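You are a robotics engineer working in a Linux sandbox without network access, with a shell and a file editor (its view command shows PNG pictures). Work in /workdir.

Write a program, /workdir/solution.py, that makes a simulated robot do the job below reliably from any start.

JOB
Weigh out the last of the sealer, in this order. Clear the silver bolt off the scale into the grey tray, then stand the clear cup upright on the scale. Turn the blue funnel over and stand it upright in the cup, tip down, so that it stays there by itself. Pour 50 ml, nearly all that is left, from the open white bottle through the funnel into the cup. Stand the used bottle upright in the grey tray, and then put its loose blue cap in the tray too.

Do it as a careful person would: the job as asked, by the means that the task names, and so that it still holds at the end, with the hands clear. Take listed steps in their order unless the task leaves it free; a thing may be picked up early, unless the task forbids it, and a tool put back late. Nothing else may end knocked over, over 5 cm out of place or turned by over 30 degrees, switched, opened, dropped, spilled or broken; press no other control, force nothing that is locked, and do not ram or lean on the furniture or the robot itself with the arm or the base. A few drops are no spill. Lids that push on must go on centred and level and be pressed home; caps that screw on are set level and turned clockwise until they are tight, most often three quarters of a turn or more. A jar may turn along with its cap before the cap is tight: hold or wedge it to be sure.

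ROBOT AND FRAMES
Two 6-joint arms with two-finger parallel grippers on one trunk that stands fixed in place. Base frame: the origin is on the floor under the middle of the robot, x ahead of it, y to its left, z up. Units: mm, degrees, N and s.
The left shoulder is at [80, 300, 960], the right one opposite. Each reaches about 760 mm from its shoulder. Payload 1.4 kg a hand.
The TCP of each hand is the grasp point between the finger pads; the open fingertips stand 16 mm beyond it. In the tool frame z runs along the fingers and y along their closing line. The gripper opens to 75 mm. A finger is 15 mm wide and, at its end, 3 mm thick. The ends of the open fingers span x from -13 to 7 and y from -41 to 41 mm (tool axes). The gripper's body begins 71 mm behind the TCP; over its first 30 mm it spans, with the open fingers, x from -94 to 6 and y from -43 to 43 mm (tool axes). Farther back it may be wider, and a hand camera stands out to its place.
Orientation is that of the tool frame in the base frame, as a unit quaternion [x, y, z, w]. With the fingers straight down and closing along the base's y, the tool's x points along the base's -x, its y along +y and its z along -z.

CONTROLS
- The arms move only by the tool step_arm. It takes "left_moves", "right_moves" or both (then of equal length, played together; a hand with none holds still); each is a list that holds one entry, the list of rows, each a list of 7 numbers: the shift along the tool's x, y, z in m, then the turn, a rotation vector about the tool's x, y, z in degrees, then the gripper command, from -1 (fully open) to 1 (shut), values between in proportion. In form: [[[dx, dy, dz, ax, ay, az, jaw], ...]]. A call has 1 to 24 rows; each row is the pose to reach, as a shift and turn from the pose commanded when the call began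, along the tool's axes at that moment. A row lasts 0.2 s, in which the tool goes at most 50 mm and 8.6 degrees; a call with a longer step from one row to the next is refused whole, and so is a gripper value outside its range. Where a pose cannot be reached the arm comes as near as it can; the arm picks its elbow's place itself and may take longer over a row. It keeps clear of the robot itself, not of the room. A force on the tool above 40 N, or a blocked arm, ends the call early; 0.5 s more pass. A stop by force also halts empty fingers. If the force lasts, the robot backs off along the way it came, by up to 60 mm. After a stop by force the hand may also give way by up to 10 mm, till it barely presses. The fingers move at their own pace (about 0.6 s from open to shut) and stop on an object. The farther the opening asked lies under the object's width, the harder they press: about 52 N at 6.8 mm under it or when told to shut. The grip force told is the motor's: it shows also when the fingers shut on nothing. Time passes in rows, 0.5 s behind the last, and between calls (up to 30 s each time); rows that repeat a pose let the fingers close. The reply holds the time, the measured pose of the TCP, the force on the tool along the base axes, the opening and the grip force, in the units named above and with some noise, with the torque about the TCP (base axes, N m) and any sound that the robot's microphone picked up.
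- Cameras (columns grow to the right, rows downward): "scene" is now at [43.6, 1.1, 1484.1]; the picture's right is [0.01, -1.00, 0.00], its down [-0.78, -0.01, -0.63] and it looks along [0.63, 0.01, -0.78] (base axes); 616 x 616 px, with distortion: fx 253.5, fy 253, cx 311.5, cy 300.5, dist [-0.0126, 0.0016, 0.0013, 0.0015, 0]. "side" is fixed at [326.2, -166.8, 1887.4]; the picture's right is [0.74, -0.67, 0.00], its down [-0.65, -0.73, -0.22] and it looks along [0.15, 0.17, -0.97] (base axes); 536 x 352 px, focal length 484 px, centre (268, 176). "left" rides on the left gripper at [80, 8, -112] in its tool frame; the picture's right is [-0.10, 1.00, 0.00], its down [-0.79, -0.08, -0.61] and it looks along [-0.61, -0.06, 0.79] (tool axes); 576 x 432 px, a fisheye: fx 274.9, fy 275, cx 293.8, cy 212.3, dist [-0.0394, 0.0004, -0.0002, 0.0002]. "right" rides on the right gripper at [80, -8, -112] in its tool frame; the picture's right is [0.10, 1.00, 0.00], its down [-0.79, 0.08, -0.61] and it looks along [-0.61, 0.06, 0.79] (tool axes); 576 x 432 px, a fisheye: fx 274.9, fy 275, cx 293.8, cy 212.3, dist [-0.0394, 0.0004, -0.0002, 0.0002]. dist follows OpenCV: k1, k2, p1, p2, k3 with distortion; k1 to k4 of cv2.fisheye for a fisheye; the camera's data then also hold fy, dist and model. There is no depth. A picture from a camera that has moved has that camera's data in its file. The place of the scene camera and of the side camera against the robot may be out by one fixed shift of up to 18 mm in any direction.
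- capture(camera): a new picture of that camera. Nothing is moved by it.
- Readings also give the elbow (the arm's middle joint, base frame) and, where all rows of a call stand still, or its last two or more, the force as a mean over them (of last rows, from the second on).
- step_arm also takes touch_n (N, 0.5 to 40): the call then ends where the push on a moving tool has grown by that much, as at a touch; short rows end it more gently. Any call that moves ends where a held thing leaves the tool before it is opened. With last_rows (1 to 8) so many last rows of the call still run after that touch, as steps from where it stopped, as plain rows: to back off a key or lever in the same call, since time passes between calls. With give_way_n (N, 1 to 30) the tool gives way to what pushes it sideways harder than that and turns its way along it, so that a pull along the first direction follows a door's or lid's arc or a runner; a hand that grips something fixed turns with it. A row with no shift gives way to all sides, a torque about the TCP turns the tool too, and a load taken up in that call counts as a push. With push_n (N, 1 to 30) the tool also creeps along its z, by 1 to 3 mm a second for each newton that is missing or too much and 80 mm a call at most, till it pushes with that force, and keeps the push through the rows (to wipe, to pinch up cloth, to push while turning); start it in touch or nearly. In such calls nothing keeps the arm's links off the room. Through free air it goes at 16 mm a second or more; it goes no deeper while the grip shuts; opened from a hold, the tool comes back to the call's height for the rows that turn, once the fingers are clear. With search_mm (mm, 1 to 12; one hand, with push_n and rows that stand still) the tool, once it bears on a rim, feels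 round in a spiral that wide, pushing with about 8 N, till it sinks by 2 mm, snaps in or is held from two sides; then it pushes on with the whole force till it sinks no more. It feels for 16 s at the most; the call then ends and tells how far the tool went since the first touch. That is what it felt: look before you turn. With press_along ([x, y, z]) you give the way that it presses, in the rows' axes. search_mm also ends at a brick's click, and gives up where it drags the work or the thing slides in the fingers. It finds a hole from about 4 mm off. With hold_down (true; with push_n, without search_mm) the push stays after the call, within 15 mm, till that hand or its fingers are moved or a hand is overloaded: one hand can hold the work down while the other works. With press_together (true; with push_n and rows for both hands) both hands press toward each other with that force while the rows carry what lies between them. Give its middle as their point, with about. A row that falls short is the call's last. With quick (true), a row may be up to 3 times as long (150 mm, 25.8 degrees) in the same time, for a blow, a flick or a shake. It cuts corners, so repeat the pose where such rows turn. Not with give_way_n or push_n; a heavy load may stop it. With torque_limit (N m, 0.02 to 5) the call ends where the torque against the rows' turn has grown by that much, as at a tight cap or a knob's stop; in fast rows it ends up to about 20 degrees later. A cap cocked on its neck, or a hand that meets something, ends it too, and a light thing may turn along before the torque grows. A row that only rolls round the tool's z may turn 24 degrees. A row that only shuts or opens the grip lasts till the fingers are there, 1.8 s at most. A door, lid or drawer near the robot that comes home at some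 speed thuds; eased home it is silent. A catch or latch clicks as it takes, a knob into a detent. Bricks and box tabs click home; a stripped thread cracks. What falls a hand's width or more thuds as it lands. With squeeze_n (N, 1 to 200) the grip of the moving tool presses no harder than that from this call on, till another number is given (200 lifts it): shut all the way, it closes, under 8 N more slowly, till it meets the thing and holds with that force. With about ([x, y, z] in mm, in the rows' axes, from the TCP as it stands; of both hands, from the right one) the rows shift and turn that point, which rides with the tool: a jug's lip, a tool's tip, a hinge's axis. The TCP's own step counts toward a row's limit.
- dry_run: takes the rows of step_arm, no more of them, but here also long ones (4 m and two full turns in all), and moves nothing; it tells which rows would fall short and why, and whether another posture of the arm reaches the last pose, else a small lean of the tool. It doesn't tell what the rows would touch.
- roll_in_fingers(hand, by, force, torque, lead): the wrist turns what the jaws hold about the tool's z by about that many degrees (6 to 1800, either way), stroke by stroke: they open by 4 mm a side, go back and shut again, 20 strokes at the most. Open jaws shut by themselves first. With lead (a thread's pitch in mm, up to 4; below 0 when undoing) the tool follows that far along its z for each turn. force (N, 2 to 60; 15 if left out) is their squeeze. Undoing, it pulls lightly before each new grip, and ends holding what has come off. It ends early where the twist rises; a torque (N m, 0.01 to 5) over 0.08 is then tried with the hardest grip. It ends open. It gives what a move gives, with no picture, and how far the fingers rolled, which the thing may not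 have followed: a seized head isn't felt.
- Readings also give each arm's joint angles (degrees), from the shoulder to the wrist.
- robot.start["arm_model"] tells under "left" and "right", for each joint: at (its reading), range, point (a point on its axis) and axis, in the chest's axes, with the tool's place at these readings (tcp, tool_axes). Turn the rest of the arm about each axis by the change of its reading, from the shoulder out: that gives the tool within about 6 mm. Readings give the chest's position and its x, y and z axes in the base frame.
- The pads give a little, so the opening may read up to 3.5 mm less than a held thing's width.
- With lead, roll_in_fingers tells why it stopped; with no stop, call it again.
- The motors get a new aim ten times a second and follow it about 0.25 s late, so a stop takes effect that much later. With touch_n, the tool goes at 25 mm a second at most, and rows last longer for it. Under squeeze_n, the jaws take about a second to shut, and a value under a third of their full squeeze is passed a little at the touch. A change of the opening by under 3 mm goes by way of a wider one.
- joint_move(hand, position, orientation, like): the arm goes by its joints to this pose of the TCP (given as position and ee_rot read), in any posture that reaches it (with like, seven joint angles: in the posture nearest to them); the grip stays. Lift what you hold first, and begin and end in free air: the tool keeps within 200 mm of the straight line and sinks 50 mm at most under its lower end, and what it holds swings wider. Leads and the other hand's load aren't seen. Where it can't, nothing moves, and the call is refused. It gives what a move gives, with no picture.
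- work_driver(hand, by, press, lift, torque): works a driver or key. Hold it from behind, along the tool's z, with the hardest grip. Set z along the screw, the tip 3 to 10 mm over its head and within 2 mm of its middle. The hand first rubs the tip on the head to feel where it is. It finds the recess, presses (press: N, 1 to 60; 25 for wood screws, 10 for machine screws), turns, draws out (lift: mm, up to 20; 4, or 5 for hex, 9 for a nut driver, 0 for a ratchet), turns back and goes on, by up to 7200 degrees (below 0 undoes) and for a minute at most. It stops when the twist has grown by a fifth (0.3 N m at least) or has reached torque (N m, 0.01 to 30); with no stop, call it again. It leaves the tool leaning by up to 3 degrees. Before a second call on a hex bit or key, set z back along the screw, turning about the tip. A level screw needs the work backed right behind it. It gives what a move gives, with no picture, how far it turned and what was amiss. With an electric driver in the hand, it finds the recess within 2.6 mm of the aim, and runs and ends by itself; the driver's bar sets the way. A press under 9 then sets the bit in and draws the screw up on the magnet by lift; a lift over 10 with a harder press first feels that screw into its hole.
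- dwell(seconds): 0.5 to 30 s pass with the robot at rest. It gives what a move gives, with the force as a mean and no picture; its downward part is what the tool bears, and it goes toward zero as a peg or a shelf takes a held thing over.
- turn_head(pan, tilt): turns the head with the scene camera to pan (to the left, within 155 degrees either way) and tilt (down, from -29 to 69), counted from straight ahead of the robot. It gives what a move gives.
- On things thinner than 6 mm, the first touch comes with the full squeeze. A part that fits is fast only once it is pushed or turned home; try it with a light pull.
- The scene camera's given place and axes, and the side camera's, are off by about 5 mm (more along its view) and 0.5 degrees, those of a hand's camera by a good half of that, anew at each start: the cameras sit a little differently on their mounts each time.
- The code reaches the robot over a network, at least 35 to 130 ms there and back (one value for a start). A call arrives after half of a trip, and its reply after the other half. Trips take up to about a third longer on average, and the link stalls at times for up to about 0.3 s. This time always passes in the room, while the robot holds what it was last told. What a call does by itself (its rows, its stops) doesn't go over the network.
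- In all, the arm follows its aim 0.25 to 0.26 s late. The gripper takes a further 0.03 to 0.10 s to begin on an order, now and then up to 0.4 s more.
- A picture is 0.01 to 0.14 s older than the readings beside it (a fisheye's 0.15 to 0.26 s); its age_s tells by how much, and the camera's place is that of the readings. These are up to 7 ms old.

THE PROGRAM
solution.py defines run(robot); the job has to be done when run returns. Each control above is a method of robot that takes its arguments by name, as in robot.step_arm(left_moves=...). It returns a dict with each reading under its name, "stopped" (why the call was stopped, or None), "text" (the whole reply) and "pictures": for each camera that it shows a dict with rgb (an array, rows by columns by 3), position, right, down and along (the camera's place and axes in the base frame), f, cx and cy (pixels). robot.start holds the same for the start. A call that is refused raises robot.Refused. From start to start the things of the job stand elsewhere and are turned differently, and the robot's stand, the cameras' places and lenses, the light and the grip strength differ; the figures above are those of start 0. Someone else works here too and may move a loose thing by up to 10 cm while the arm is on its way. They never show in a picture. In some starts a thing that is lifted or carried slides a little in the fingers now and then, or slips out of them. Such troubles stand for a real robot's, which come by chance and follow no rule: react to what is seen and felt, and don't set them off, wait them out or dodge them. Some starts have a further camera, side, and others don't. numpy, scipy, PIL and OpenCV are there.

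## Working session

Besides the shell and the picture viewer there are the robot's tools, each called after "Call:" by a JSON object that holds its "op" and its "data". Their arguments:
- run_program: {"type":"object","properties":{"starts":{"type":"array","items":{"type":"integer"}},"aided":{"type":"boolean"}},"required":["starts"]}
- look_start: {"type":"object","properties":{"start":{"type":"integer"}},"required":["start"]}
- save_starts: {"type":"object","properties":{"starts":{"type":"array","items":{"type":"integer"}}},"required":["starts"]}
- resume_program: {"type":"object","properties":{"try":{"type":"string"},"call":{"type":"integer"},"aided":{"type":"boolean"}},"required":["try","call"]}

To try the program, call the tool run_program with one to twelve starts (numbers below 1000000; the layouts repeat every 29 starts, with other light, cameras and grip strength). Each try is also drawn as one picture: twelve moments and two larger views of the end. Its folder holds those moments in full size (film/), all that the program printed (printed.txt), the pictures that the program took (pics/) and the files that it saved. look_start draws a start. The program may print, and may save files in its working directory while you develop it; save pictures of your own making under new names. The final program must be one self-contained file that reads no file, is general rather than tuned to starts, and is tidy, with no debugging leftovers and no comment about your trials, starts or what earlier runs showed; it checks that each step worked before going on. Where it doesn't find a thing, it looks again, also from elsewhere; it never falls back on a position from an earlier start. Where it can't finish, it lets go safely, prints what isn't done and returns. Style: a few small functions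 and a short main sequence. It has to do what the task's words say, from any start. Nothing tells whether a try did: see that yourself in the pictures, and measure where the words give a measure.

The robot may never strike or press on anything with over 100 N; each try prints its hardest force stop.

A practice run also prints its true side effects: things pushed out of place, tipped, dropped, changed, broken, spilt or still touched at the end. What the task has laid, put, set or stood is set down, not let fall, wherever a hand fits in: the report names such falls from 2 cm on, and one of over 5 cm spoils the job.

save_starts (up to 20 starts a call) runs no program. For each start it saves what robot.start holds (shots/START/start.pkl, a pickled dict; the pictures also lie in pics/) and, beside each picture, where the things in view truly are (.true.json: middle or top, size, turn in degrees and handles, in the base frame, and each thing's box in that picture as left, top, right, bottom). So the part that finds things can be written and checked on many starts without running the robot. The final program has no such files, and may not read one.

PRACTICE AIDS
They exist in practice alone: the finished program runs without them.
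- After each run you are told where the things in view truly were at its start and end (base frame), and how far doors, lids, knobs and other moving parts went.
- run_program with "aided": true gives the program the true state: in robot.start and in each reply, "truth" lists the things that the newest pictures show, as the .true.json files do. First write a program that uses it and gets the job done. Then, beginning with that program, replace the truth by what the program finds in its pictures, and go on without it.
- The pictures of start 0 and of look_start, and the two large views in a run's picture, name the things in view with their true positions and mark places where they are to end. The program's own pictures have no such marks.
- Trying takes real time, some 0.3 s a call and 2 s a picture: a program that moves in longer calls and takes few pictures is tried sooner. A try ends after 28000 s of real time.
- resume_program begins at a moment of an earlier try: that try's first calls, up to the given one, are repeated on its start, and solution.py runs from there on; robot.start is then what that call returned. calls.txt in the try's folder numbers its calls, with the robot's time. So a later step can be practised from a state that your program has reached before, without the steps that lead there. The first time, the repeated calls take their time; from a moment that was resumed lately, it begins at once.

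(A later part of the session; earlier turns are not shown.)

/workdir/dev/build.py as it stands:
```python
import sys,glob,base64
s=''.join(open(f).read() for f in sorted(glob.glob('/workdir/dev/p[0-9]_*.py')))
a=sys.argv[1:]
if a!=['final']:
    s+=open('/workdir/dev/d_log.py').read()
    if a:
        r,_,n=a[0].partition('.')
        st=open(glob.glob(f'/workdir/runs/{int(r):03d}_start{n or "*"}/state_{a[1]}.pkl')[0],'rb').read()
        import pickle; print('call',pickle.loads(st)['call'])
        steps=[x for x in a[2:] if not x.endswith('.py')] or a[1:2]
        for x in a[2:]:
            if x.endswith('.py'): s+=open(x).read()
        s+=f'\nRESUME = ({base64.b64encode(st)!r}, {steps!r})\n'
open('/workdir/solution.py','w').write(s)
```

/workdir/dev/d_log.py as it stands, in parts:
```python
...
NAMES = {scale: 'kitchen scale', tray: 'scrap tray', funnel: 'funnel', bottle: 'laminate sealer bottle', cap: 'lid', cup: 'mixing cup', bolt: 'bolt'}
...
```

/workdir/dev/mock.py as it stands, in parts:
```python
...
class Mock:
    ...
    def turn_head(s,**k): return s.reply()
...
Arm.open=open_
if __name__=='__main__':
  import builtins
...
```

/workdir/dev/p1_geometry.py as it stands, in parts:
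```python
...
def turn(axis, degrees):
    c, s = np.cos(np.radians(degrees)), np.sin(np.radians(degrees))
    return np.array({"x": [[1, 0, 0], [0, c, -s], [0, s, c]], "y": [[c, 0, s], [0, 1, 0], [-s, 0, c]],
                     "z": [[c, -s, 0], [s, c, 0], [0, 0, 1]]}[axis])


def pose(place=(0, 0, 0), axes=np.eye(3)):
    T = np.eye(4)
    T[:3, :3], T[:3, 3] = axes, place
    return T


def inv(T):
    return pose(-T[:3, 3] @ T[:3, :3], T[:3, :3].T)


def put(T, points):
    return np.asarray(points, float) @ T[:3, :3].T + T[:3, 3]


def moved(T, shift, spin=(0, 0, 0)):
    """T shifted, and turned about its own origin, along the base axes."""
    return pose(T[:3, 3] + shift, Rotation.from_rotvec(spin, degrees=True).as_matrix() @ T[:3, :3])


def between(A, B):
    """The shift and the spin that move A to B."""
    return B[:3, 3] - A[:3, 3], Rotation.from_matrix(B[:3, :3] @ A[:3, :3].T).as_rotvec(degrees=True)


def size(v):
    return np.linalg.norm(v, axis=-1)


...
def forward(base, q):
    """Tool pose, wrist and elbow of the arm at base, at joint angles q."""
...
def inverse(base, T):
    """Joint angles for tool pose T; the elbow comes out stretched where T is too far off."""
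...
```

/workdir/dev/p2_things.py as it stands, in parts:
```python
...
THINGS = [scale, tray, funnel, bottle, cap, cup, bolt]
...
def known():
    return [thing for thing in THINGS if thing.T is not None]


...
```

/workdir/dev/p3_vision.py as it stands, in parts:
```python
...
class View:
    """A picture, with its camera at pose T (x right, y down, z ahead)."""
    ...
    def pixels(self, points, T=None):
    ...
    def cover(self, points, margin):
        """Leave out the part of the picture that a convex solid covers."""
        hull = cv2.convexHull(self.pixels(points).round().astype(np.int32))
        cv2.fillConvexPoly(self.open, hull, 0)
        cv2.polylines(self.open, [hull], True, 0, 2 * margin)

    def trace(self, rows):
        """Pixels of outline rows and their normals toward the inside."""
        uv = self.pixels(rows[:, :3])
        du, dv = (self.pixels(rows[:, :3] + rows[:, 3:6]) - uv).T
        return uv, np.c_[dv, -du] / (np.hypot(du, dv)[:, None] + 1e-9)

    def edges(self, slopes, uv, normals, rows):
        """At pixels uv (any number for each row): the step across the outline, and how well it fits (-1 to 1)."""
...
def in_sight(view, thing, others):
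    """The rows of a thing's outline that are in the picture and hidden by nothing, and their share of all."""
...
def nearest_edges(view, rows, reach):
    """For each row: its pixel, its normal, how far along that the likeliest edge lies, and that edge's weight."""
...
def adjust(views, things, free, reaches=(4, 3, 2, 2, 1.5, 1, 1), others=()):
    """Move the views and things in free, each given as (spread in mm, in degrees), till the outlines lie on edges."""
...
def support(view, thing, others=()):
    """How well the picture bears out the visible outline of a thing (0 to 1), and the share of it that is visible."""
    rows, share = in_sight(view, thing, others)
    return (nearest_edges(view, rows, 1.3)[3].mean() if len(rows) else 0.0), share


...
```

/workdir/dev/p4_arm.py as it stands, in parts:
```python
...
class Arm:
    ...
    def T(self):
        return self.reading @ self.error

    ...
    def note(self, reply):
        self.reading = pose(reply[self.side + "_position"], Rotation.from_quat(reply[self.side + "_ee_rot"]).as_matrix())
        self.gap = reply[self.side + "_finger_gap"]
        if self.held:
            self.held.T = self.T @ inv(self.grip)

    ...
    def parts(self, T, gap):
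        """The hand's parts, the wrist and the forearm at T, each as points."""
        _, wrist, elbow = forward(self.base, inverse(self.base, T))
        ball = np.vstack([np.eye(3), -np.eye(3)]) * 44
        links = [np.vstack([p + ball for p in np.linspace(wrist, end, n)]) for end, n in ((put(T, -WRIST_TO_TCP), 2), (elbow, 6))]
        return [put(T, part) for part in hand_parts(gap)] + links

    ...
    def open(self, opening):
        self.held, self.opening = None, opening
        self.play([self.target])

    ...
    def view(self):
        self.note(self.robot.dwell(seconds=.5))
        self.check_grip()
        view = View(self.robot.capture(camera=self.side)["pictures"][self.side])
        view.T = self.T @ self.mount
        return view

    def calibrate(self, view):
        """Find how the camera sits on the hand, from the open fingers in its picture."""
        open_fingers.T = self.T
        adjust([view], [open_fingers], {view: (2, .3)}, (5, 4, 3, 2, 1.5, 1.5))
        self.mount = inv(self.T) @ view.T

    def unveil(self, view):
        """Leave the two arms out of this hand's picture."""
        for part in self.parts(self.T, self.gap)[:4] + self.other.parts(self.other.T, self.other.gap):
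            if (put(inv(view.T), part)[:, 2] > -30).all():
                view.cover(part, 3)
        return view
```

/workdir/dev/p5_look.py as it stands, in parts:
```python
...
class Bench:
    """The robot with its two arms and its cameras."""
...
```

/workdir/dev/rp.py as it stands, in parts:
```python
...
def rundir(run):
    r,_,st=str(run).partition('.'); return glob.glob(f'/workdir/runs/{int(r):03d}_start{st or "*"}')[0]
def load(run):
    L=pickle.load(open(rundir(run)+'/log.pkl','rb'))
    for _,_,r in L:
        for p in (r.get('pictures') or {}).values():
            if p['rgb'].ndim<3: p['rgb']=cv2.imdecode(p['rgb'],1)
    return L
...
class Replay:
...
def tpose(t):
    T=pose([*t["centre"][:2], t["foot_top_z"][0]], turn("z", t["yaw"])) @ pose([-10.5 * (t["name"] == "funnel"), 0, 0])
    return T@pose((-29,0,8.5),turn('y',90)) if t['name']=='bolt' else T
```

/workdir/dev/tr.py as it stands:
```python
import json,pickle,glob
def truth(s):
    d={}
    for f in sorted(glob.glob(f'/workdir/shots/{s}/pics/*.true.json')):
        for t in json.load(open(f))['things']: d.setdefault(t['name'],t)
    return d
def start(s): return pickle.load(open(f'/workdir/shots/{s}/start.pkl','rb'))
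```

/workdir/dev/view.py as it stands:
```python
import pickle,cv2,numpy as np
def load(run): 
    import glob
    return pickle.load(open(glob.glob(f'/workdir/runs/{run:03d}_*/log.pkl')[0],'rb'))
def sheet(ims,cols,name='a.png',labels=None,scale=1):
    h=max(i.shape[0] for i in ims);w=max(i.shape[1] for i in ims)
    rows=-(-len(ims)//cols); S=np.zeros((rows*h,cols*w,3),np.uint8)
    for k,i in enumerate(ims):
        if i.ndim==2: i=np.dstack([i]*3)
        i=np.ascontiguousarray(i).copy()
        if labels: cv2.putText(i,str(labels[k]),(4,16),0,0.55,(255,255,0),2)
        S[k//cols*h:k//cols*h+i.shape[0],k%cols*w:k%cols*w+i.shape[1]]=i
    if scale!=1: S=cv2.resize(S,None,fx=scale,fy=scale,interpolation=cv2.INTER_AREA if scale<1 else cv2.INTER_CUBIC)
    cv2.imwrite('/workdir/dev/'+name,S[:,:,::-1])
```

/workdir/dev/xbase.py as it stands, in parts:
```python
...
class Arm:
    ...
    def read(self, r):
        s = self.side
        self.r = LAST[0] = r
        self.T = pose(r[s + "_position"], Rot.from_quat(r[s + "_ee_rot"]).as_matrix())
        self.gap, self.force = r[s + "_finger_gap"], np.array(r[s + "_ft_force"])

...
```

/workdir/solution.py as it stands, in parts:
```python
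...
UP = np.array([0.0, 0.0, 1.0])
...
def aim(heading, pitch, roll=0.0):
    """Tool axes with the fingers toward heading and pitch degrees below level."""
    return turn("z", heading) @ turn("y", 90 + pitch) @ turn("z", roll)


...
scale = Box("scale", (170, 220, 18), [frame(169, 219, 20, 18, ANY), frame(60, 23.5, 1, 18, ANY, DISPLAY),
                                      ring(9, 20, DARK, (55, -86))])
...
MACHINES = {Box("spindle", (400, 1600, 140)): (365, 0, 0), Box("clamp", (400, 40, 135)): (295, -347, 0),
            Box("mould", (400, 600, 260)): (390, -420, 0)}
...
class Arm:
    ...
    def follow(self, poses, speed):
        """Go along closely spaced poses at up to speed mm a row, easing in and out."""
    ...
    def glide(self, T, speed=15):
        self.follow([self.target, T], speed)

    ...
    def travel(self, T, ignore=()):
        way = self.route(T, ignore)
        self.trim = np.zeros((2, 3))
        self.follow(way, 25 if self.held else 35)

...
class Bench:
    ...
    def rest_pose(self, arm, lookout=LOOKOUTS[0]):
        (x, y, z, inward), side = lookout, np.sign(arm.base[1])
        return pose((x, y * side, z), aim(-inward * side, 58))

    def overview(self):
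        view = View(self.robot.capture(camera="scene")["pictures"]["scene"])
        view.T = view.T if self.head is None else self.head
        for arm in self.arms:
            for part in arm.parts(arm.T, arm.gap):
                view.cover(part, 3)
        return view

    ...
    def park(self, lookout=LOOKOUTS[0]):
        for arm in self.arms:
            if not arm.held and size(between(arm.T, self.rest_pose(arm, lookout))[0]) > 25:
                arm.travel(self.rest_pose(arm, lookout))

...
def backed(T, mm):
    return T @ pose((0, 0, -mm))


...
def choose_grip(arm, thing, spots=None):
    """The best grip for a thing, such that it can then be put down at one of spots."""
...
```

View /workdir/dev/a.png

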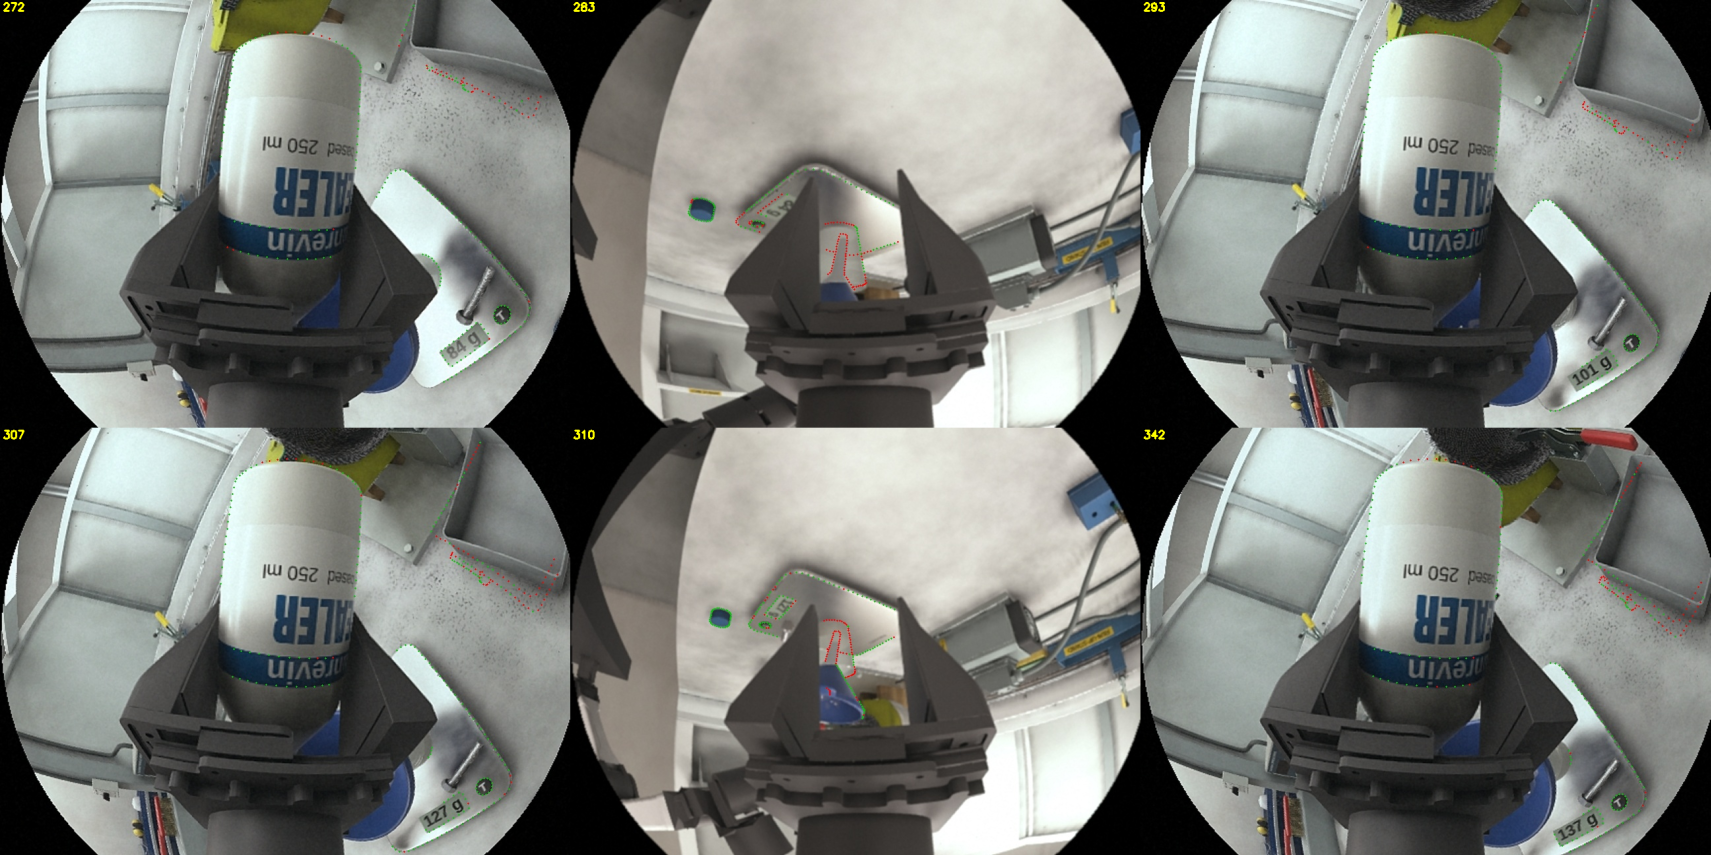

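```bash
cd /workdir/dev; mkdir -p old2 ds; cp p[0-9]_*.py d_log.py old2/; rm -f fit4.pkl; cat > mkds.py <<'E'
# labelled set: every capture with the true camera pose fitted from the true places of the things
exec(open('rp.py').read())
print=builtins.print
def set_truth(tt):
    for t in THINGS:
        x=tt.get(NAMES[t]); t.T=None
        if x and (x['tilt']<2 or t is bolt and x['foot_top_z'][1]-x['foot_top_z'][0]<23) and x['foot_top_z'][0]<822: t.T=tpose(x)
def galign(view,things,mm,deg,n=6000):
    rng=np.random.default_rng(0); T0=view.T
    rows=np.vstack([in_sight(view,t,known())[0] for t in things])
    if len(rows)<30: return 0,0
    rows=rows[::len(rows)//150+1]
    uv,nr=view.trace(rows); E=np.eye(6).reshape(6,2,3)
    J=np.array([view.pixels(rows[:,:3],moved(T0,*e))-uv for e in E]).astype(np.float32)
    D=rng.normal(size=(n,6))*np.repeat([mm*.6,deg],3); D[0]=0
    f=view.edges(view.soft,uv+np.tensordot(D,J,1),nr,rows)[1].mean(1); out=[]
    for k in np.argsort(-f)[:4]:
        view.T=moved(T0,*D[k].reshape(2,3))
        adjust([view],things,{view:(mm,deg)},(6,4,3,2,1.5,1),known())
        s=np.array([(support(view,t,known())[0],len(in_sight(view,t,known())[0])) for t in things])
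        out.append((s[:,0]@s[:,1]/max(s[:,1].sum(),1),s[:,1].sum(),view.T))
        if out[-1][0]>.66: break
    f,m,view.T=max(out,key=lambda x:x[0]); return f,m
if __name__=='__main__':
  for run in sys.argv[1:]:
    L=load(run); rob=Replay(L); n0=int(rundir(run).split('start')[1]); tt=dict(truth(n0%29)); DS=[]
    b=Bench(rob); last=L[0][2]; cal=set()
    for i,(n,k,r) in enumerate(L):
        tt.update({t['name']:t for t in r.get('truth') or []})
        if 'left_position' in r:
            last=r
            for a in b.arms: a.note(r)
        if n!='capture': continue
        c=k['camera']; v=View(r['pictures'][c]); set_truth(tt); things=[t for t in known() if t is not bolt]
        if c=='scene':
            for a in b.arms:
                for part in a.parts(a.T,a.gap): v.cover(part,3)
            if b.head is None: f,m=galign(v,things,12,.6); b.head=v.T
            v.T=b.head; arm=None
        else:
            arm=getattr(b,c); v.T=arm.T@arm.mount
            if c not in cal: arm.calibrate(v); cal.add(c)
            arm.unveil(v); T0=v.T
            f,m=galign(v,things,6,1.2,2500)
            if f<.55: v.T=T0; f,m=galign(v,things,12,3.5,15000)
            if f>.5 and m>100: arm.error=inv(arm.reading)@v.T@inv(arm.mount)
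        pic=dict(r['pictures'][c]); pic['rgb']=cv2.imencode('.png',pic['rgb'])[1]
        DS.append(dict(run=run,i=i,cam=c,pic=pic,T=v.T,open=np.packbits(v.open),truth=dict(tt),fit=f,rows=m,q={s:last[s+'_joint angles'] for s in ('left','right')},
                       readings={a.side:a.reading for a in b.arms},gaps={a.side:a.gap for a in b.arms},mount=arm and arm.mount,base=arm and arm.base))
    pickle.dump(DS,open(f'ds/{run}.pkl','wb')); print(run,len(DS),np.sort([d['fit'] for d in DS])[[0,len(DS)//10,len(DS)//4,len(DS)//2]]*100,flush=True)
E
export OMP_NUM_THREADS=1; (timeout 560 python3 mkds.py 9.1 6.3 > o1 2>&1 & timeout 560 python3 mkds.py 9.2 9.7 4.0 > o2 2>&1; wait); cat o1 o2
```

```text
9.1 268 [19.7 29.5 44.3 60.1]
6.3 85 [34.  50.5 61.9 66.7]
9.2 90 [58.2 64.1 66.3 66.6]
9.7 118 [30.5 55.4 59.7 66. ]
Traceback (most recent call last):
  File "/workdir/dev/mkds.py", line 26, in <module>
    L=load(run); rob=Replay(L); n0=int(rundir(run).split('start')[1]); tt=dict(truth(n0%29)); DS=[]
  File "<string>", line 10, in load
ValueError: too many values to unpack (expected 3)
```

```bash
cd /workdir/dev; cat > e1.py <<'E'
exec(open('rp.py').read())
print=builtins.print
for run in ('9.1','9.2','9.7','6.3'):
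  DS=pickle.load(open(f'ds/{run}.pkl','rb'))
  for c in ('left','right'):
    D=[d for d in DS if d['cam']==c and d['fit']>.58 and d['rows']>220]
    U=[]
    for d in D:
        if all(size(between(d['T'],u['T']))@(1,3)>25 for u in U): U.append(d)
    Y=[];JJ=[];JT=[];Q=[]
    for d in U:
        R=d['readings'][c]; C=R@d['mount']; q=inverse(d['base'],R); F=forward(d['base'],q)[0]@d['mount']
        Y.append(np.r_[between(C,d['T'])]); Q.append(q)
        JJ.append(np.array([np.r_[between(F,forward(d['base'],q+e*.1)[0]@d['mount'])]*10 for e in np.eye(6)]).T)
        JT.append(np.array([np.r_[between(C,C@moved(np.eye(4),*e.reshape(2,3)*.1))]*10 for e in np.eye(6)]).T)
    Y,JJ,JT=map(np.array,(Y,JJ,JT)); W=np.array([1,1,1,4,4,4.])
    print(run,c,len(U),'raw',np.sqrt((Y**2).mean(0)))
    for name,J in (('tool',JT),('joint',JJ),('both',np.concatenate([JJ,JT],2))):
        A=(J*W[:,None]).reshape(-1,J.shape[2]); x=np.linalg.solve(A.T@A+np.eye(A.shape[1])*.5,A.T@(Y*W).ravel()); r=Y-J@x
        print('   ',name,'rms',np.sqrt((r**2).mean(0)),'max',abs(r).max(0),'x',x)
    if len(sys.argv)>1:
        for d,q,y,j in zip(U,Q,Y,JJ): print('       ',d['i'],q.round(),np.linalg.solve(j.T*W**2@j+np.eye(6)*.3,j.T*W**2@y))
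E
python3 e1.py
```

```text
9.1 left 11 raw [2.8 4.8 3.3 3.4 3.  1.3]
    tool rms [1.9 3.5 2.6 0.8 0.6 0.2] max [4.2 6.3 7.7 1.8 1.2 0.5] x [ 1.8 -2.8 -2.5  1.3 -0.2 -4.4]
    joint rms [1.9 2.4 2.6 0.4 0.3 0.2] max [3.2 5.1 7.6 1.  0.5 0.4] x [ 2.1  0.9 -0.9  2.2  3.7 -1.5]
    both rms [1.4 2.1 2.6 0.3 0.2 0.2] max [2.3 4.4 7.5 0.9 0.3 0.5] x [ 1.1  0.7 -1.   2.7  2.7 -0.1  1.  -2.3  1.3 -0.3  1.1 -2. ]
9.1 right 22 raw [ 9.5 13.   4.7  2.   1.7  2. ]
    tool rms [7.  9.7 6.3 2.  1.8 1. ] max [14.  24.  13.9  5.4  4.1  1.8] x [ 6.6  7.1  0.1  0.7 -1.5 -0.1]
    joint rms [7.1 7.8 3.  1.7 1.3 0.9] max [18.5 22.   9.7  5.4  3.4  1.9] x [ 1.5 -0.5  0.7 -0.7  3.   1.9]
    both rms [7.1 7.  3.6 1.7 1.3 0.8] max [18.  19.6 10.8  5.3  3.3  1.9] x [ 1.4 -0.8  1.5 -1.3  2.9  1.7  0.7  3.6  1.8  0.3 -0.   0.1]
9.2 left 15 raw [ 7.9 13.   4.9  3.6  5.7  2.4]
    tool rms [3.2 7.9 3.5 3.1 2.1 0.4] max [ 7.2 14.  10.3  5.3  5.6  0.6] x [11.8 -3.7  2.6  5.4 -2.8  0.7]
    joint rms [6.2 6.5 7.9 0.9 0.8 0.4] max [12.7 10.6 16.7  2.9  1.8  0.9] x [ 1.2  4.1 -5.   6.9  1.4  3.5]
    both rms [5.1 4.4 4.9 0.7 0.6 0.3] max [15.6  9.8 12.7  1.2  1.7  0.5] x [ 1.1  1.7 -1.4  5.   0.4  3.1  1.7  2.7 10.2  1.1 -1.1 -0.7]
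9.2 right 2 raw [8.5 4.5 1.1 1.5 1.5 3.5]
    tool rms [3.7 0.7 0.6 0.7 0.5 0.1] max [5.  0.9 0.8 0.9 0.7 0.1] x [-7.  -1.1 -1.4  0.7  3.  -2.4]
    joint rms [3.1 1.6 0.3 0.9 0.4 0.2] max [3.9 2.  0.5 1.1 0.5 0.2] x [-0.2  0.4 -0.4  1.1 -0.3 -4.5]
    both rms [2.2 1.  0.9 0.6 0.6 0.1] max [2.2 1.  1.2 0.8 0.7 0.2] x [-0.6  0.1 -0.6 -0.4 -0.3 -2.2 -0.2 -2.1 -0.3  1.4  2.2 -0.3]
9.7 left 17 raw [2.2 2.4 2.3 2.  1.5 1.2]
    tool rms [2.5 1.8 2.3 0.9 1.2 0.6] max [6.3 3.3 6.7 1.4 2.4 1.1] x [-1.2 -0.1 -0.1  2.   1.   0.1]
    joint rms [3.1 1.6 2.3 0.3 0.4 0.4] max [6.6 3.  4.3 0.9 0.9 1. ] x [-0.4  1.3 -1.5  1.9 -2.2 -0.6]
    both rms [2.7 1.8 1.9 0.3 0.3 0.4] max [5.4 3.6 3.6 0.6 0.8 1. ] x [-0.6  1.  -1.2  1.4 -2.6 -0.3  0.1 -0.2  0.   0.3 -0.1 -0.8]
9.7 right 7 raw [0.8 4.1 5.6 1.5 1.  1.4]
    tool rms [1.5 2.4 2.2 0.8 0.5 0.4] max [2.6 3.6 3.  1.4 1.  0.5] x [-5.4 -1.3 -1.1  0.3  1.5 -1.2]
    joint rms [1.5 1.3 1.2 0.4 0.3 0.2] max [3.6 2.5 1.9 0.5 0.6 0.4] x [-0.4 -0.   0.7 -0.5 -1.2 -2. ]
    both rms [1.1 1.3 1.4 0.2 0.3 0.3] max [2.5 2.7 2.3 0.3 0.4 0.4] x [-0.5  0.1  0.5 -0.2 -1.5 -1.5 -0.3 -0.6 -0.7 -0.4  0.3 -0.6]
6.3 left 8 raw [1.6 2.7 1.9 1.1 3.  1.7]
    tool rms [1.1 2.3 1.1 0.8 0.1 0.1] max [2.2 5.5 1.6 2.  0.2 0.3] x [ 0.5 -1.7 -1.5  3.   1.2 -1.4]
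    joint rms [1.4 1.5 2.5 0.3 0.1 0.1] max [2.4 3.9 4.4 0.5 0.2 0.3] x [ 0.7  1.5 -1.3  2.6 -0.2 -1.2]
    both rms [0.8 0.8 1.2 0.3 0.1 0.1] max [1.6 1.5 1.9 0.5 0.1 0.2] x [ 0.5  0.3 -0.4  2.5  0.1 -0.4  0.4 -0.9  4.3  0.6  0.9 -0.6]
6.3 right 5 raw [5.1 5.2 2.6 1.  0.9 1.3]
    tool rms [4.3 3.5 2.2 0.4 0.8 0.4] max [6.3 4.7 3.3 0.5 1.3 0.7] x [-4.4  0.4 -0.5  0.4  1.2 -0.8]
    joint rms [3.6 2.2 1.5 0.4 0.6 0.4] max [6.5 3.4 2.6 0.9 1.2 0.5] x [-0.4 -0.3  0.7 -0.1 -1.2 -1.6]
    both rms [3.8 1.3 1.6 0.3 0.7 0.3] max [6.6 2.1 3.1 0.7 1.2 0.5] x [-0.4 -0.4  1.  -0.3 -1.1 -1.3 -0.6  0.9  0.8  0.2  0.1 -0.2]
```

```bash
cd /workdir/dev; cat > e2.py <<'E'
exec(open('rp.py').read())
print=builtins.print
for run,c in (('9.2','left'),('9.1','right')):
    DS=pickle.load(open(f'ds/{run}.pkl','rb'))
    D=[d for d in DS if d['cam']==c and d['fit']>.58 and d['rows']>220]
    U=[]
    for d in D:
        if all(size(between(d['T'],u['T']))@(1,3)>25 for u in U): U.append(d)
    print(D[0]['mount'][:3,3])
    for d in U:
        R=d['readings'][c]; q=inverse(d['base'],R); T=d['T']@inv(d['mount'])
        print(d['i'],'%.2f'%d['fit'],d['rows'],q.round(),R[:3,3].round(),*between(R,T),inverse(d['base'],T)-q)
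E
python3 e2.py
```

```text
[  80.2    7.1 -111. ]
6 0.68 706.0 [13. -8. 89. 75. 21. 38.] [ 343.  329. 1089.] [ -2.   -7.3 -12. ] [-0.9  5.  -2.3] [-1.4  3.4 -1.4  3.4  0.2  1. ]
12 0.70 407.0 [-22.  44.  54.  47.  -4.   0.] [581. 105. 950.] [ -1.4  11.1 -17.9] [ 3.1  6.1 -2.5] [  1.1   7.7 -12.   10.9   1.3   3.4]
15 0.66 314.0 [-21.  44.  70.  29.  -1.  -1.] [582.  96. 885.] [ -1.6   8.5 -19.1] [ 3.4  6.1 -2.6] [ 0.8  6.5 -9.9 10.3  1.1  3.4]
19 0.66 260.0 [-21.  52.  64.  26.   0.  -1.] [607.  85. 853.] [ -0.8   9.2 -19.4] [ 3.1  6.9 -3. ] [  1.1   8.4 -14.2  13.5   1.9   3.6]
23 0.65 519.0 [-41.  28.  92.  19. -30. -32.] [483.  12. 921.] [  6.4  17.  -22.2] [ 5.7  5.4 -2.3] [ 2.3  4.3 -4.3  5.5  2.1  4.7]
26 0.60 483.0 [-41.  33.  99.   7. -30. -34.] [488.  12. 868.] [  5.2  15.3 -21.2] [ 5.7  5.5 -2.7] [ 2.1  4.1 -4.8  6.2  2.3  4.9]
30 0.62 694.0 [-44.  13. 108.  29. -22. -39.] [381.  42. 921.] [  5.1  19.6 -17.6] [ 5.6  5.1 -2.3] [ 2.8  4.1 -3.1  4.7  1.8  5.2]
34 0.58 276.0 [-27.  49.  50.  63.  33.  53.] [494.  12. 924.] [ 4.9 16.1 -3.3] [ 4.4  5.6 -2.9] [  1.5  18.6 -35.8  27.1  -0.5   5.5]
50 0.65 692.0 [ 14. -15.  98.  64.  26.  33.] [ 346.  318. 1085.] [ -0.6  -7.7 -14. ] [-0.9  5.  -2.2] [-1.6  3.6 -1.2  3.   0.1  0.7]
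60 0.71 388.0 [-18.  48.  51.  56.  -9. -20.] [570. 140. 923.] [ -3.6  10.3 -13.9] [ 2.2  6.5 -2.4] [  1.1   8.7 -14.3  12.    1.2   3.3]
64 0.70 422.0 [-22.  51.  43.  53.   0.  -2.] [585.  85. 946.] [ -3.8  12.4 -18.3] [ 3.1  5.8 -2.2] [  1.1   9.  -14.9  12.4   1.    3.2]
67 0.70 305.0 [-22.  53.  52.  42.   0.  -1.] [591.  80. 890.] [ -2.8  12.9 -17.5] [ 3.3  5.9 -2.2] [  1.1   7.9 -13.   11.8   0.9   3.3]
71 0.70 300.0 [-23.  44.  55.  72.  17.  63.] [493. 109. 922.] [-1.  10.2 -8.2] [ 2.4  5.7 -2. ] [  1.1   8.4 -13.3  12.    0.2   3.2]
75 0.68 306.0 [-21.  45.  58.  36.  -1.   3.] [606.  90. 946.] [ -1.5   7.5 -20. ] [ 3.5  5.7 -2.4] [  0.7   6.9 -10.8  10.4   1.    3.2]
125 0.67 756.0 [ 14. -14.  94.  70.  27.  33.] [ 335.  314. 1100.] [  1.6  -7.7 -12.8] [-0.9  5.1 -2.2] [-1.8  4.1 -1.7  3.1 -0.1  0.6]
[  78.5   -8.8 -110.5]
8 0.67 763.0 [-13.  -8.  89.  75. -21. -38.] [ 343. -330. 1090.] [-4.3 -2.3  1. ] [-0.6 -0.9 -2. ] [-0.1 -2.   1.7 -1.3  1.2  1.6]
12 0.74 428.0 [41. 47. 53. 49. 17. 27.] [499.  44. 936.] [-2.1  3.8  2.2] [ 0.  -1.9 -2.3] [ 1.1 -0.8  1.5 -1.4  2.9  2.4]
16 0.70 426.0 [41. 47. 64. 37. 16. 26.] [497.  41. 879.] [-3.5  4.8  1.6] [ 0.1 -2.1 -2.1] [ 1.3 -1.   2.  -2.   2.8  2.3]
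20 0.71 311.0 [32. 47. 58. 36.  5.  6.] [555.   2. 918.] [-3.8  4.8  1.6] [-0.1 -1.4 -2.2] [ 1.2 -1.2  2.3 -1.9  2.8  2.2]
23 0.72 333.0 [32. 47. 70. 22.  4.  6.] [556.   4. 872.] [-3.8  4.1  2. ] [ 0.  -1.4 -2.3] [ 1.2 -1.1  2.  -1.9  2.9  2.2]
27 0.70 267.0 [32. 57. 60. 23.  4.  6.] [584.  13. 836.] [-3.8  3.9  1.7] [-0.  -1.4 -2.3] [ 1.1 -1.3  2.8 -2.4  2.8  2.1]
51 0.59 440.0 [  5.  47.  51.  82. -16. -87.] [ 520. -252.  922.] [-3.5 -1.3  1.7] [-2.  -1.6 -2. ] [ 0.7 -3.5  5.8 -4.4  2.2  2.7]
138 0.72 362.0 [ 40.  -0. 136. -40.   7.  70.] [ 406.   24. 1047.] [-6.8 -0.6  8.3] [ 1.8 -0.1 -1.1] [ 1.3 -1.8  1.1 -0.3  2.2  1.5]
142 0.72 375.0 [ 37.   4. 122. -19.   0.  75.] [ 432.   32. 1048.] [-7.   2.2  6.7] [ 1.4 -0.5 -1.4] [ 1.5 -1.5  1.3 -0.9  2.6  1.6]
153 0.70 353.0 [ 37.  13. 115. -21.   1.  76.] [ 466.   52. 1037.] [-5.7  2.3  6.3] [ 1.3 -0.3 -1.7] [ 1.4 -1.3  1.2 -0.9  2.7  1.6]
178 0.67 234.0 [ 35.  33.  76.  32. -16. -67.] [510.  25. 960.] [-5.4  2.5  0.3] [-0.3 -1.  -2.9] [ 1.5 -1.4  2.6 -2.6  3.4  3. ]
187 0.68 268.0 [ 16.  46.  53.  84.  23. 102.] [ 506. -198.  921.] [ 2.7 -0.8  2.6] [-1.  -3.2 -1.9] [ 0.5 -2.3  3.6 -3.   1.7  2.7]
198 0.67 232.0 [ 10.  63.  23.  89. -12. -64.] [ 552. -217.  912.] [-2.4  3.   2.5] [-2.  -1.7 -1.4] [ 1.2 -6.1 11.4 -7.1  2.6  2.4]
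232 0.64 240.0 [ 10.  52.  46.  72. -15. -49.] [ 545. -200.  901.] [-8.1  5.   3.5] [-2.6 -2.2 -2.7] [ 1.8 -5.6  9.4 -6.4  3.8  3.9]
238 0.62 361.0 [-20. -30. 135.  34. -55. -43.] [ 328. -268. 1015.] [-3.8 -0.7 -0.1] [-0.2  0.2 -1.6] [ 0.  -2.   1.1 -0.5  1.2  1.9]
253 0.67 238.0 [ 37.  45.  54.  37.  28. -51.] [587. -34. 999.] [-4.3  4.3  4.5] [ 0.2 -1.5 -2.2] [ 1.1  0.3 -0.8  0.2  2.9  2.2]
314 0.62 225.0 [ 38.  54.  35.  52.  31. -51.] [ 587.  -29. 1006.] [ 6.9 13.3  0.8] [-2.1  1.4 -1.4] [  0.9  11.  -21.   13.2   2.    1.6]
319 0.58 241.0 [ 35.  52.  42.  50.  19. -63.] [595. -40. 981.] [ 2.4 14.  -3. ] [-2.1  0.8 -1.1] [  1.5  14.7 -28.   15.8   2.5   1.6]
353 0.61 239.0 [ 35.  45.  52.  42.  18. -66.] [592. -40. 996.] [-9.9 16.2  4. ] [-3.2 -2.5 -2.6] [ 3.5  2.2 -3.3  1.8  7.   2.2]
358 0.62 258.0 [ 35.  45.  44.  49.  18. -66.] [ 591.  -38. 1033.] [-12.5  17.9   5.6] [-3.5 -3.3 -2.9] [ 4.   1.7 -2.3  0.8  8.2  2.1]
361 0.61 224.0 [ 40.  48.  49.  47.  39. -40.] [563. -48. 996.] [-4.4 21.6 11.3] [-5.5 -2.4 -1.9] [  3.4  11.4 -21.5  13.    7.7   1.5]
419 0.62 226.0 [ 40.  52.  40.  55.  39. -40.] [ 563.  -47. 1003.] [2.  6.7 2.2] [ 0.4 -0.4 -0.9] [ 0.5  4.3 -8.6  4.7  0.7  1.5]
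```

```bash
cd /workdir/dev; cat > dsl.py <<'E'
exec(open('/workdir/dev/rp.py').read())
print=builtins.print
def dataset(run): return pickle.load(open(f'/workdir/dev/ds/{run}.pkl','rb'))
def mkview(d):
    p=dict(d['pic']); p['rgb']=cv2.imdecode(p['rgb'],1); v=View(p); v.T=d['T']; v.open=np.unpackbits(d['open'])[:v.open.size].reshape(v.open.shape); return v
def set_truth(tt):
    for t in THINGS:
        x=tt.get(NAMES[t]); t.T=None
        if x and (x['tilt']<2 or t is bolt and x['foot_top_z'][1]-x['foot_top_z'][0]<26) and x['foot_top_z'][0]<822: t.T=tpose(x)
def info(view):
    A=np.zeros((6,6))
    for t in known():
        rows,_=in_sight(view,t,known())
        if t is bolt or not len(rows): continue
        uv, normals, off, weight = nearest_edges(view, rows, 1)
        push = np.stack([((view.pixels(rows[:, :3] + .1 * e) - uv) * normals).sum(1) * 10 for e in np.eye(3)], 1)
        J=np.c_[push, np.radians(np.cross(rows[:, :3] - view.T[:3, 3], push))]
        weight *= size(np.diff(uv, axis=0, append=uv[:1])).clip(0, 4) / 16
        A+=J.T*weight@J
    return A
E
cat > e3.py <<'E'
exec(open('dsl.py').read())
import itertools
S={}
for run in ('9.1','9.2','9.7','6.3'):
  DS=dataset(run)
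  for c in ('left','right'):
    U=[]
    for d in DS:
        if d['cam']==c and d['fit']>.6 and d['rows']>260 and all(size(between(d['T'],u['T']))@(1,3)>25 for u in U): U.append(d)
    out=[]
    for d in U:
        set_truth(d['truth']); A=info(mkview(d)); R=d['readings'][c]; C=R@d['mount']; b=d['base']; q=inverse(b,R); F,wr,el=forward(b,q); assert size(between(F,R)[0])<1.5,between(F,R); F=F@d['mount']
        JJ=np.array([np.r_[between(F,forward(b,q+e*.1)[0]@d['mount'])]*10 for e in np.eye(6)]).T
        JT=np.array([np.r_[between(C,C@moved(np.eye(4),*e.reshape(2,3)*.1))]*10 for e in np.eye(6)]).T
        JB=np.array([np.r_[between(C,pose(b)@moved(np.eye(4),*e.reshape(2,3)*.1)@pose(-b)@C)]*10 for e in np.eye(6)]).T
        hand=put(R,(-40,0,-120)); arm_=lambda p,o:(p-o)@turn('z',q[0])[:,0]/300
        g=[arm_(hand,b)+arm_(wr,b)+.7*arm_(el,b),arm_(hand,el)+arm_(wr,el),arm_(hand,wr)*3]
        out.append(dict(y=np.r_[between(C,d['T'])],W=np.linalg.inv(np.linalg.inv(A)+np.diag([.5,.5,.5,.1,.1,.1])**2),J=JJ*3,t=JT[:,:3]*5,r=JT[:,3:],b=JB[:,:3]*5,B=JB[:,3:5],g=JJ[:,1:4]*g,s=JJ*(q-[0,30,80,40,0,0])/60,q=q,R=R,A=A))
    S[run,c]=out
pickle.dump(S,open('e3.pkl','wb'))
for m in ('tr','J','Jt','Jb','JB','Jg','Js','Jr','Jtb','Jtg','Jts','Jbs','Jbg','JtbB','Jgs','JtbgsBr'):
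    tot=[];ev=0
    for k,out in S.items():
        Js=[np.hstack([o[x] for x in m]) for o in out]; H=np.eye(Js[0].shape[1])+sum(J.T@o['W']@J for J,o in zip(Js,out)); x=np.linalg.solve(H,sum(J.T@o['W']@o['y'] for J,o in zip(Js,out)))
        chi=sum((o['y']-J@x)@o['W']@(o['y']-J@x) for J,o in zip(Js,out)); tot.append(chi/len(out)); ev+=chi+x@x+np.linalg.slogdet(H)[1]
        if k==('9.2','left'): xx=x
    print(m,np.array(tot),round(ev),xx)
E
OMP_NUM_THREADS=1 python3 e3.py
```

```text
tr [109.4 114.6 944.9  52.1  69.9  79.9  72.2   0.1] 16751 [ 2.1 -1.2  0.5  4.7 -2.8  1. ]
J [ 11.9  46.8 161.7  26.7  21.2  11.1  18.5   0. ] 3610 [ 0.3  1.5 -1.9  2.4  0.3  1.1]
Jt [ 5.4 34.4 92.4 14.3 20.7 10.4  8.9  0. ] 2507 [ 0.3  0.9 -1.2  2.4  0.3  1.1  0.3 -0.3  2. ]
Jb [ 4.6 23.  15.3 13.9 10.1  9.   4.   0. ] 1208 [ 0.   0.2 -0.3  2.3  0.3  0.8  4.3  0.2 -1.1]
JB [ 11.7  24.  154.9  10.4  20.1   4.3  18.1   0. ] 3246 [ 0.4  1.4 -1.9  2.4  0.5  1.   0.8 -0.2]
Jg [ 11.2  21.2 114.1  15.1  16.4   9.3  13.4   0. ] 2677 [ 0.3  2.3 -0.   2.3  0.4  1.1 -0.6 -3.4  0.9]
Js [10.2 18.6 63.9  8.6 10.2  6.3  9.2  0. ] 1938 [-0.   1.7 -2.1  2.5  0.3  1.  -2.6 -1.2  0.6 -0.3 -0.9 -0.8]
Jr [  7.8  39.6 152.6  20.3  18.    7.1  17.7   0. ] 3383 [ 0.3  1.5 -1.9  2.3  0.2  1.1  0.5 -0.3 -0.5]
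Jtb [ 4.6 21.3 14.4 11.6  7.4  6.6  3.8  0. ] 1191 [ 0.   0.2 -0.2  2.2  0.3  0.8 -0.1 -0.7  0.4  4.2  0.2 -0.1]
Jtg [ 4.4 19.5 72.4  9.8 15.4  8.5  7.6  0. ] 2064 [ 0.4  1.5 -0.   1.9  0.4  1.1 -0.1  0.1  1.6 -0.4 -2.1  1.8]
Jts [ 2.5 14.8 43.4  5.1 10.   4.4  4.2  0. ] 1584 [ 0.   1.3 -1.6  2.4  0.3  1.   0.3  0.2  1.3 -2.3 -1.   0.3 -0.6 -1.9 -0.6]
Jbs [ 1.8 13.4  9.9  4.2  7.4  2.7  2.2  0. ] 1068 [-0.1  0.1 -0.5  2.6  0.2  0.7  4.6  0.5 -2.1 -0.6  0.  -0.3 -0.8 -0.2 -0.4]
Jbg [ 2.7 14.1 13.1  9.4  8.7  6.1  2.8  0. ] 1097 [ 0.  -0.2 -0.5  2.4  0.3  0.8  4.7  0.2 -1.6  0.2  0.6 -0.2]
JtbB [2.7 5.9 9.  0.6 6.6 2.6 1.8 0. ] 924 [-0.   0.1 -0.4  2.4  0.4  0.6  0.2 -0.7  0.4  4.4  0.7 -0.7  0.8 -0.2]
Jgs [ 9.7 15.9 61.3  8.4  8.8  5.7  8.4  0. ] 1895 [-0.   2.6 -1.4  2.6  0.3  1.  -0.8 -1.2 -0.5 -2.6  0.3  0.4 -1.  -0.8 -0.7]
JtbgsBr [1.3 2.7 5.5 0.3 5.4 1.2 0.9 0. ] 1000 [-0.1  0.4 -0.4  2.5  0.3  0.6  0.2 -0.8  0.7  4.2  0.6 -1.  -0.2 -0.1  0.3 -0.4  0.1 -0.5 -0.9 -0.5 -0.1  0.6 -0.6  0.  -0.3 -0.1]
```

```bash
cd /workdir/dev; cat > x_collect.py <<'E'

def tpose(t):
    T=pose([*t["centre"][:2], t["foot_top_z"][0]], turn("z", t["yaw"])) @ pose([-10.5 * (t["name"] == "funnel"), 0, 0])
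    return T@pose((-29,0,8.5),turn('y',90)) if t['name']=='bolt' else T
def _run(robot):
    b = Bench(robot); tt = {t['name']: t for t in robot.start['truth']}
    for arm in b.arms:
        arm.follow([arm.T, moved(arm.T, UP * 45, (0, -4, 0)), pose((*arm.T[:2, 3], 1060), aim(0, 65)), b.rest_pose(arm)], 35)
    robot.turn_head(pan=0, tilt=55); b.overview(); tt.update(robot.truth)
    for arm in b.arms: arm.view(); tt.update(robot.truth)
    for t in THINGS: t.T, t.lost = tpose(tt[NAMES[t]]), False
    for box, offset in MACHINES.items(): box.T = pose(scale.T[:3, 3] + offset)
    for arm, things in ((b.right, (bolt, cap, bottle)), (b.left, (bolt, cup, funnel))):
        for t in things:
            try:
                g = choose_grip(arm, t); arm.opening = g.opening
                arm.travel(moved(backed(g.T, g.standoff), UP * max(70, .9 * t.height))); arm.view()
                if t is bolt: arm.glide(moved(backed(g.T, 30), UP * 25)); arm.view()
            except Trouble as e: print(e)
        b.park()
E
python3 build.py; cat x_collect.py >> ../solution.py
```

```text
(no output)
```

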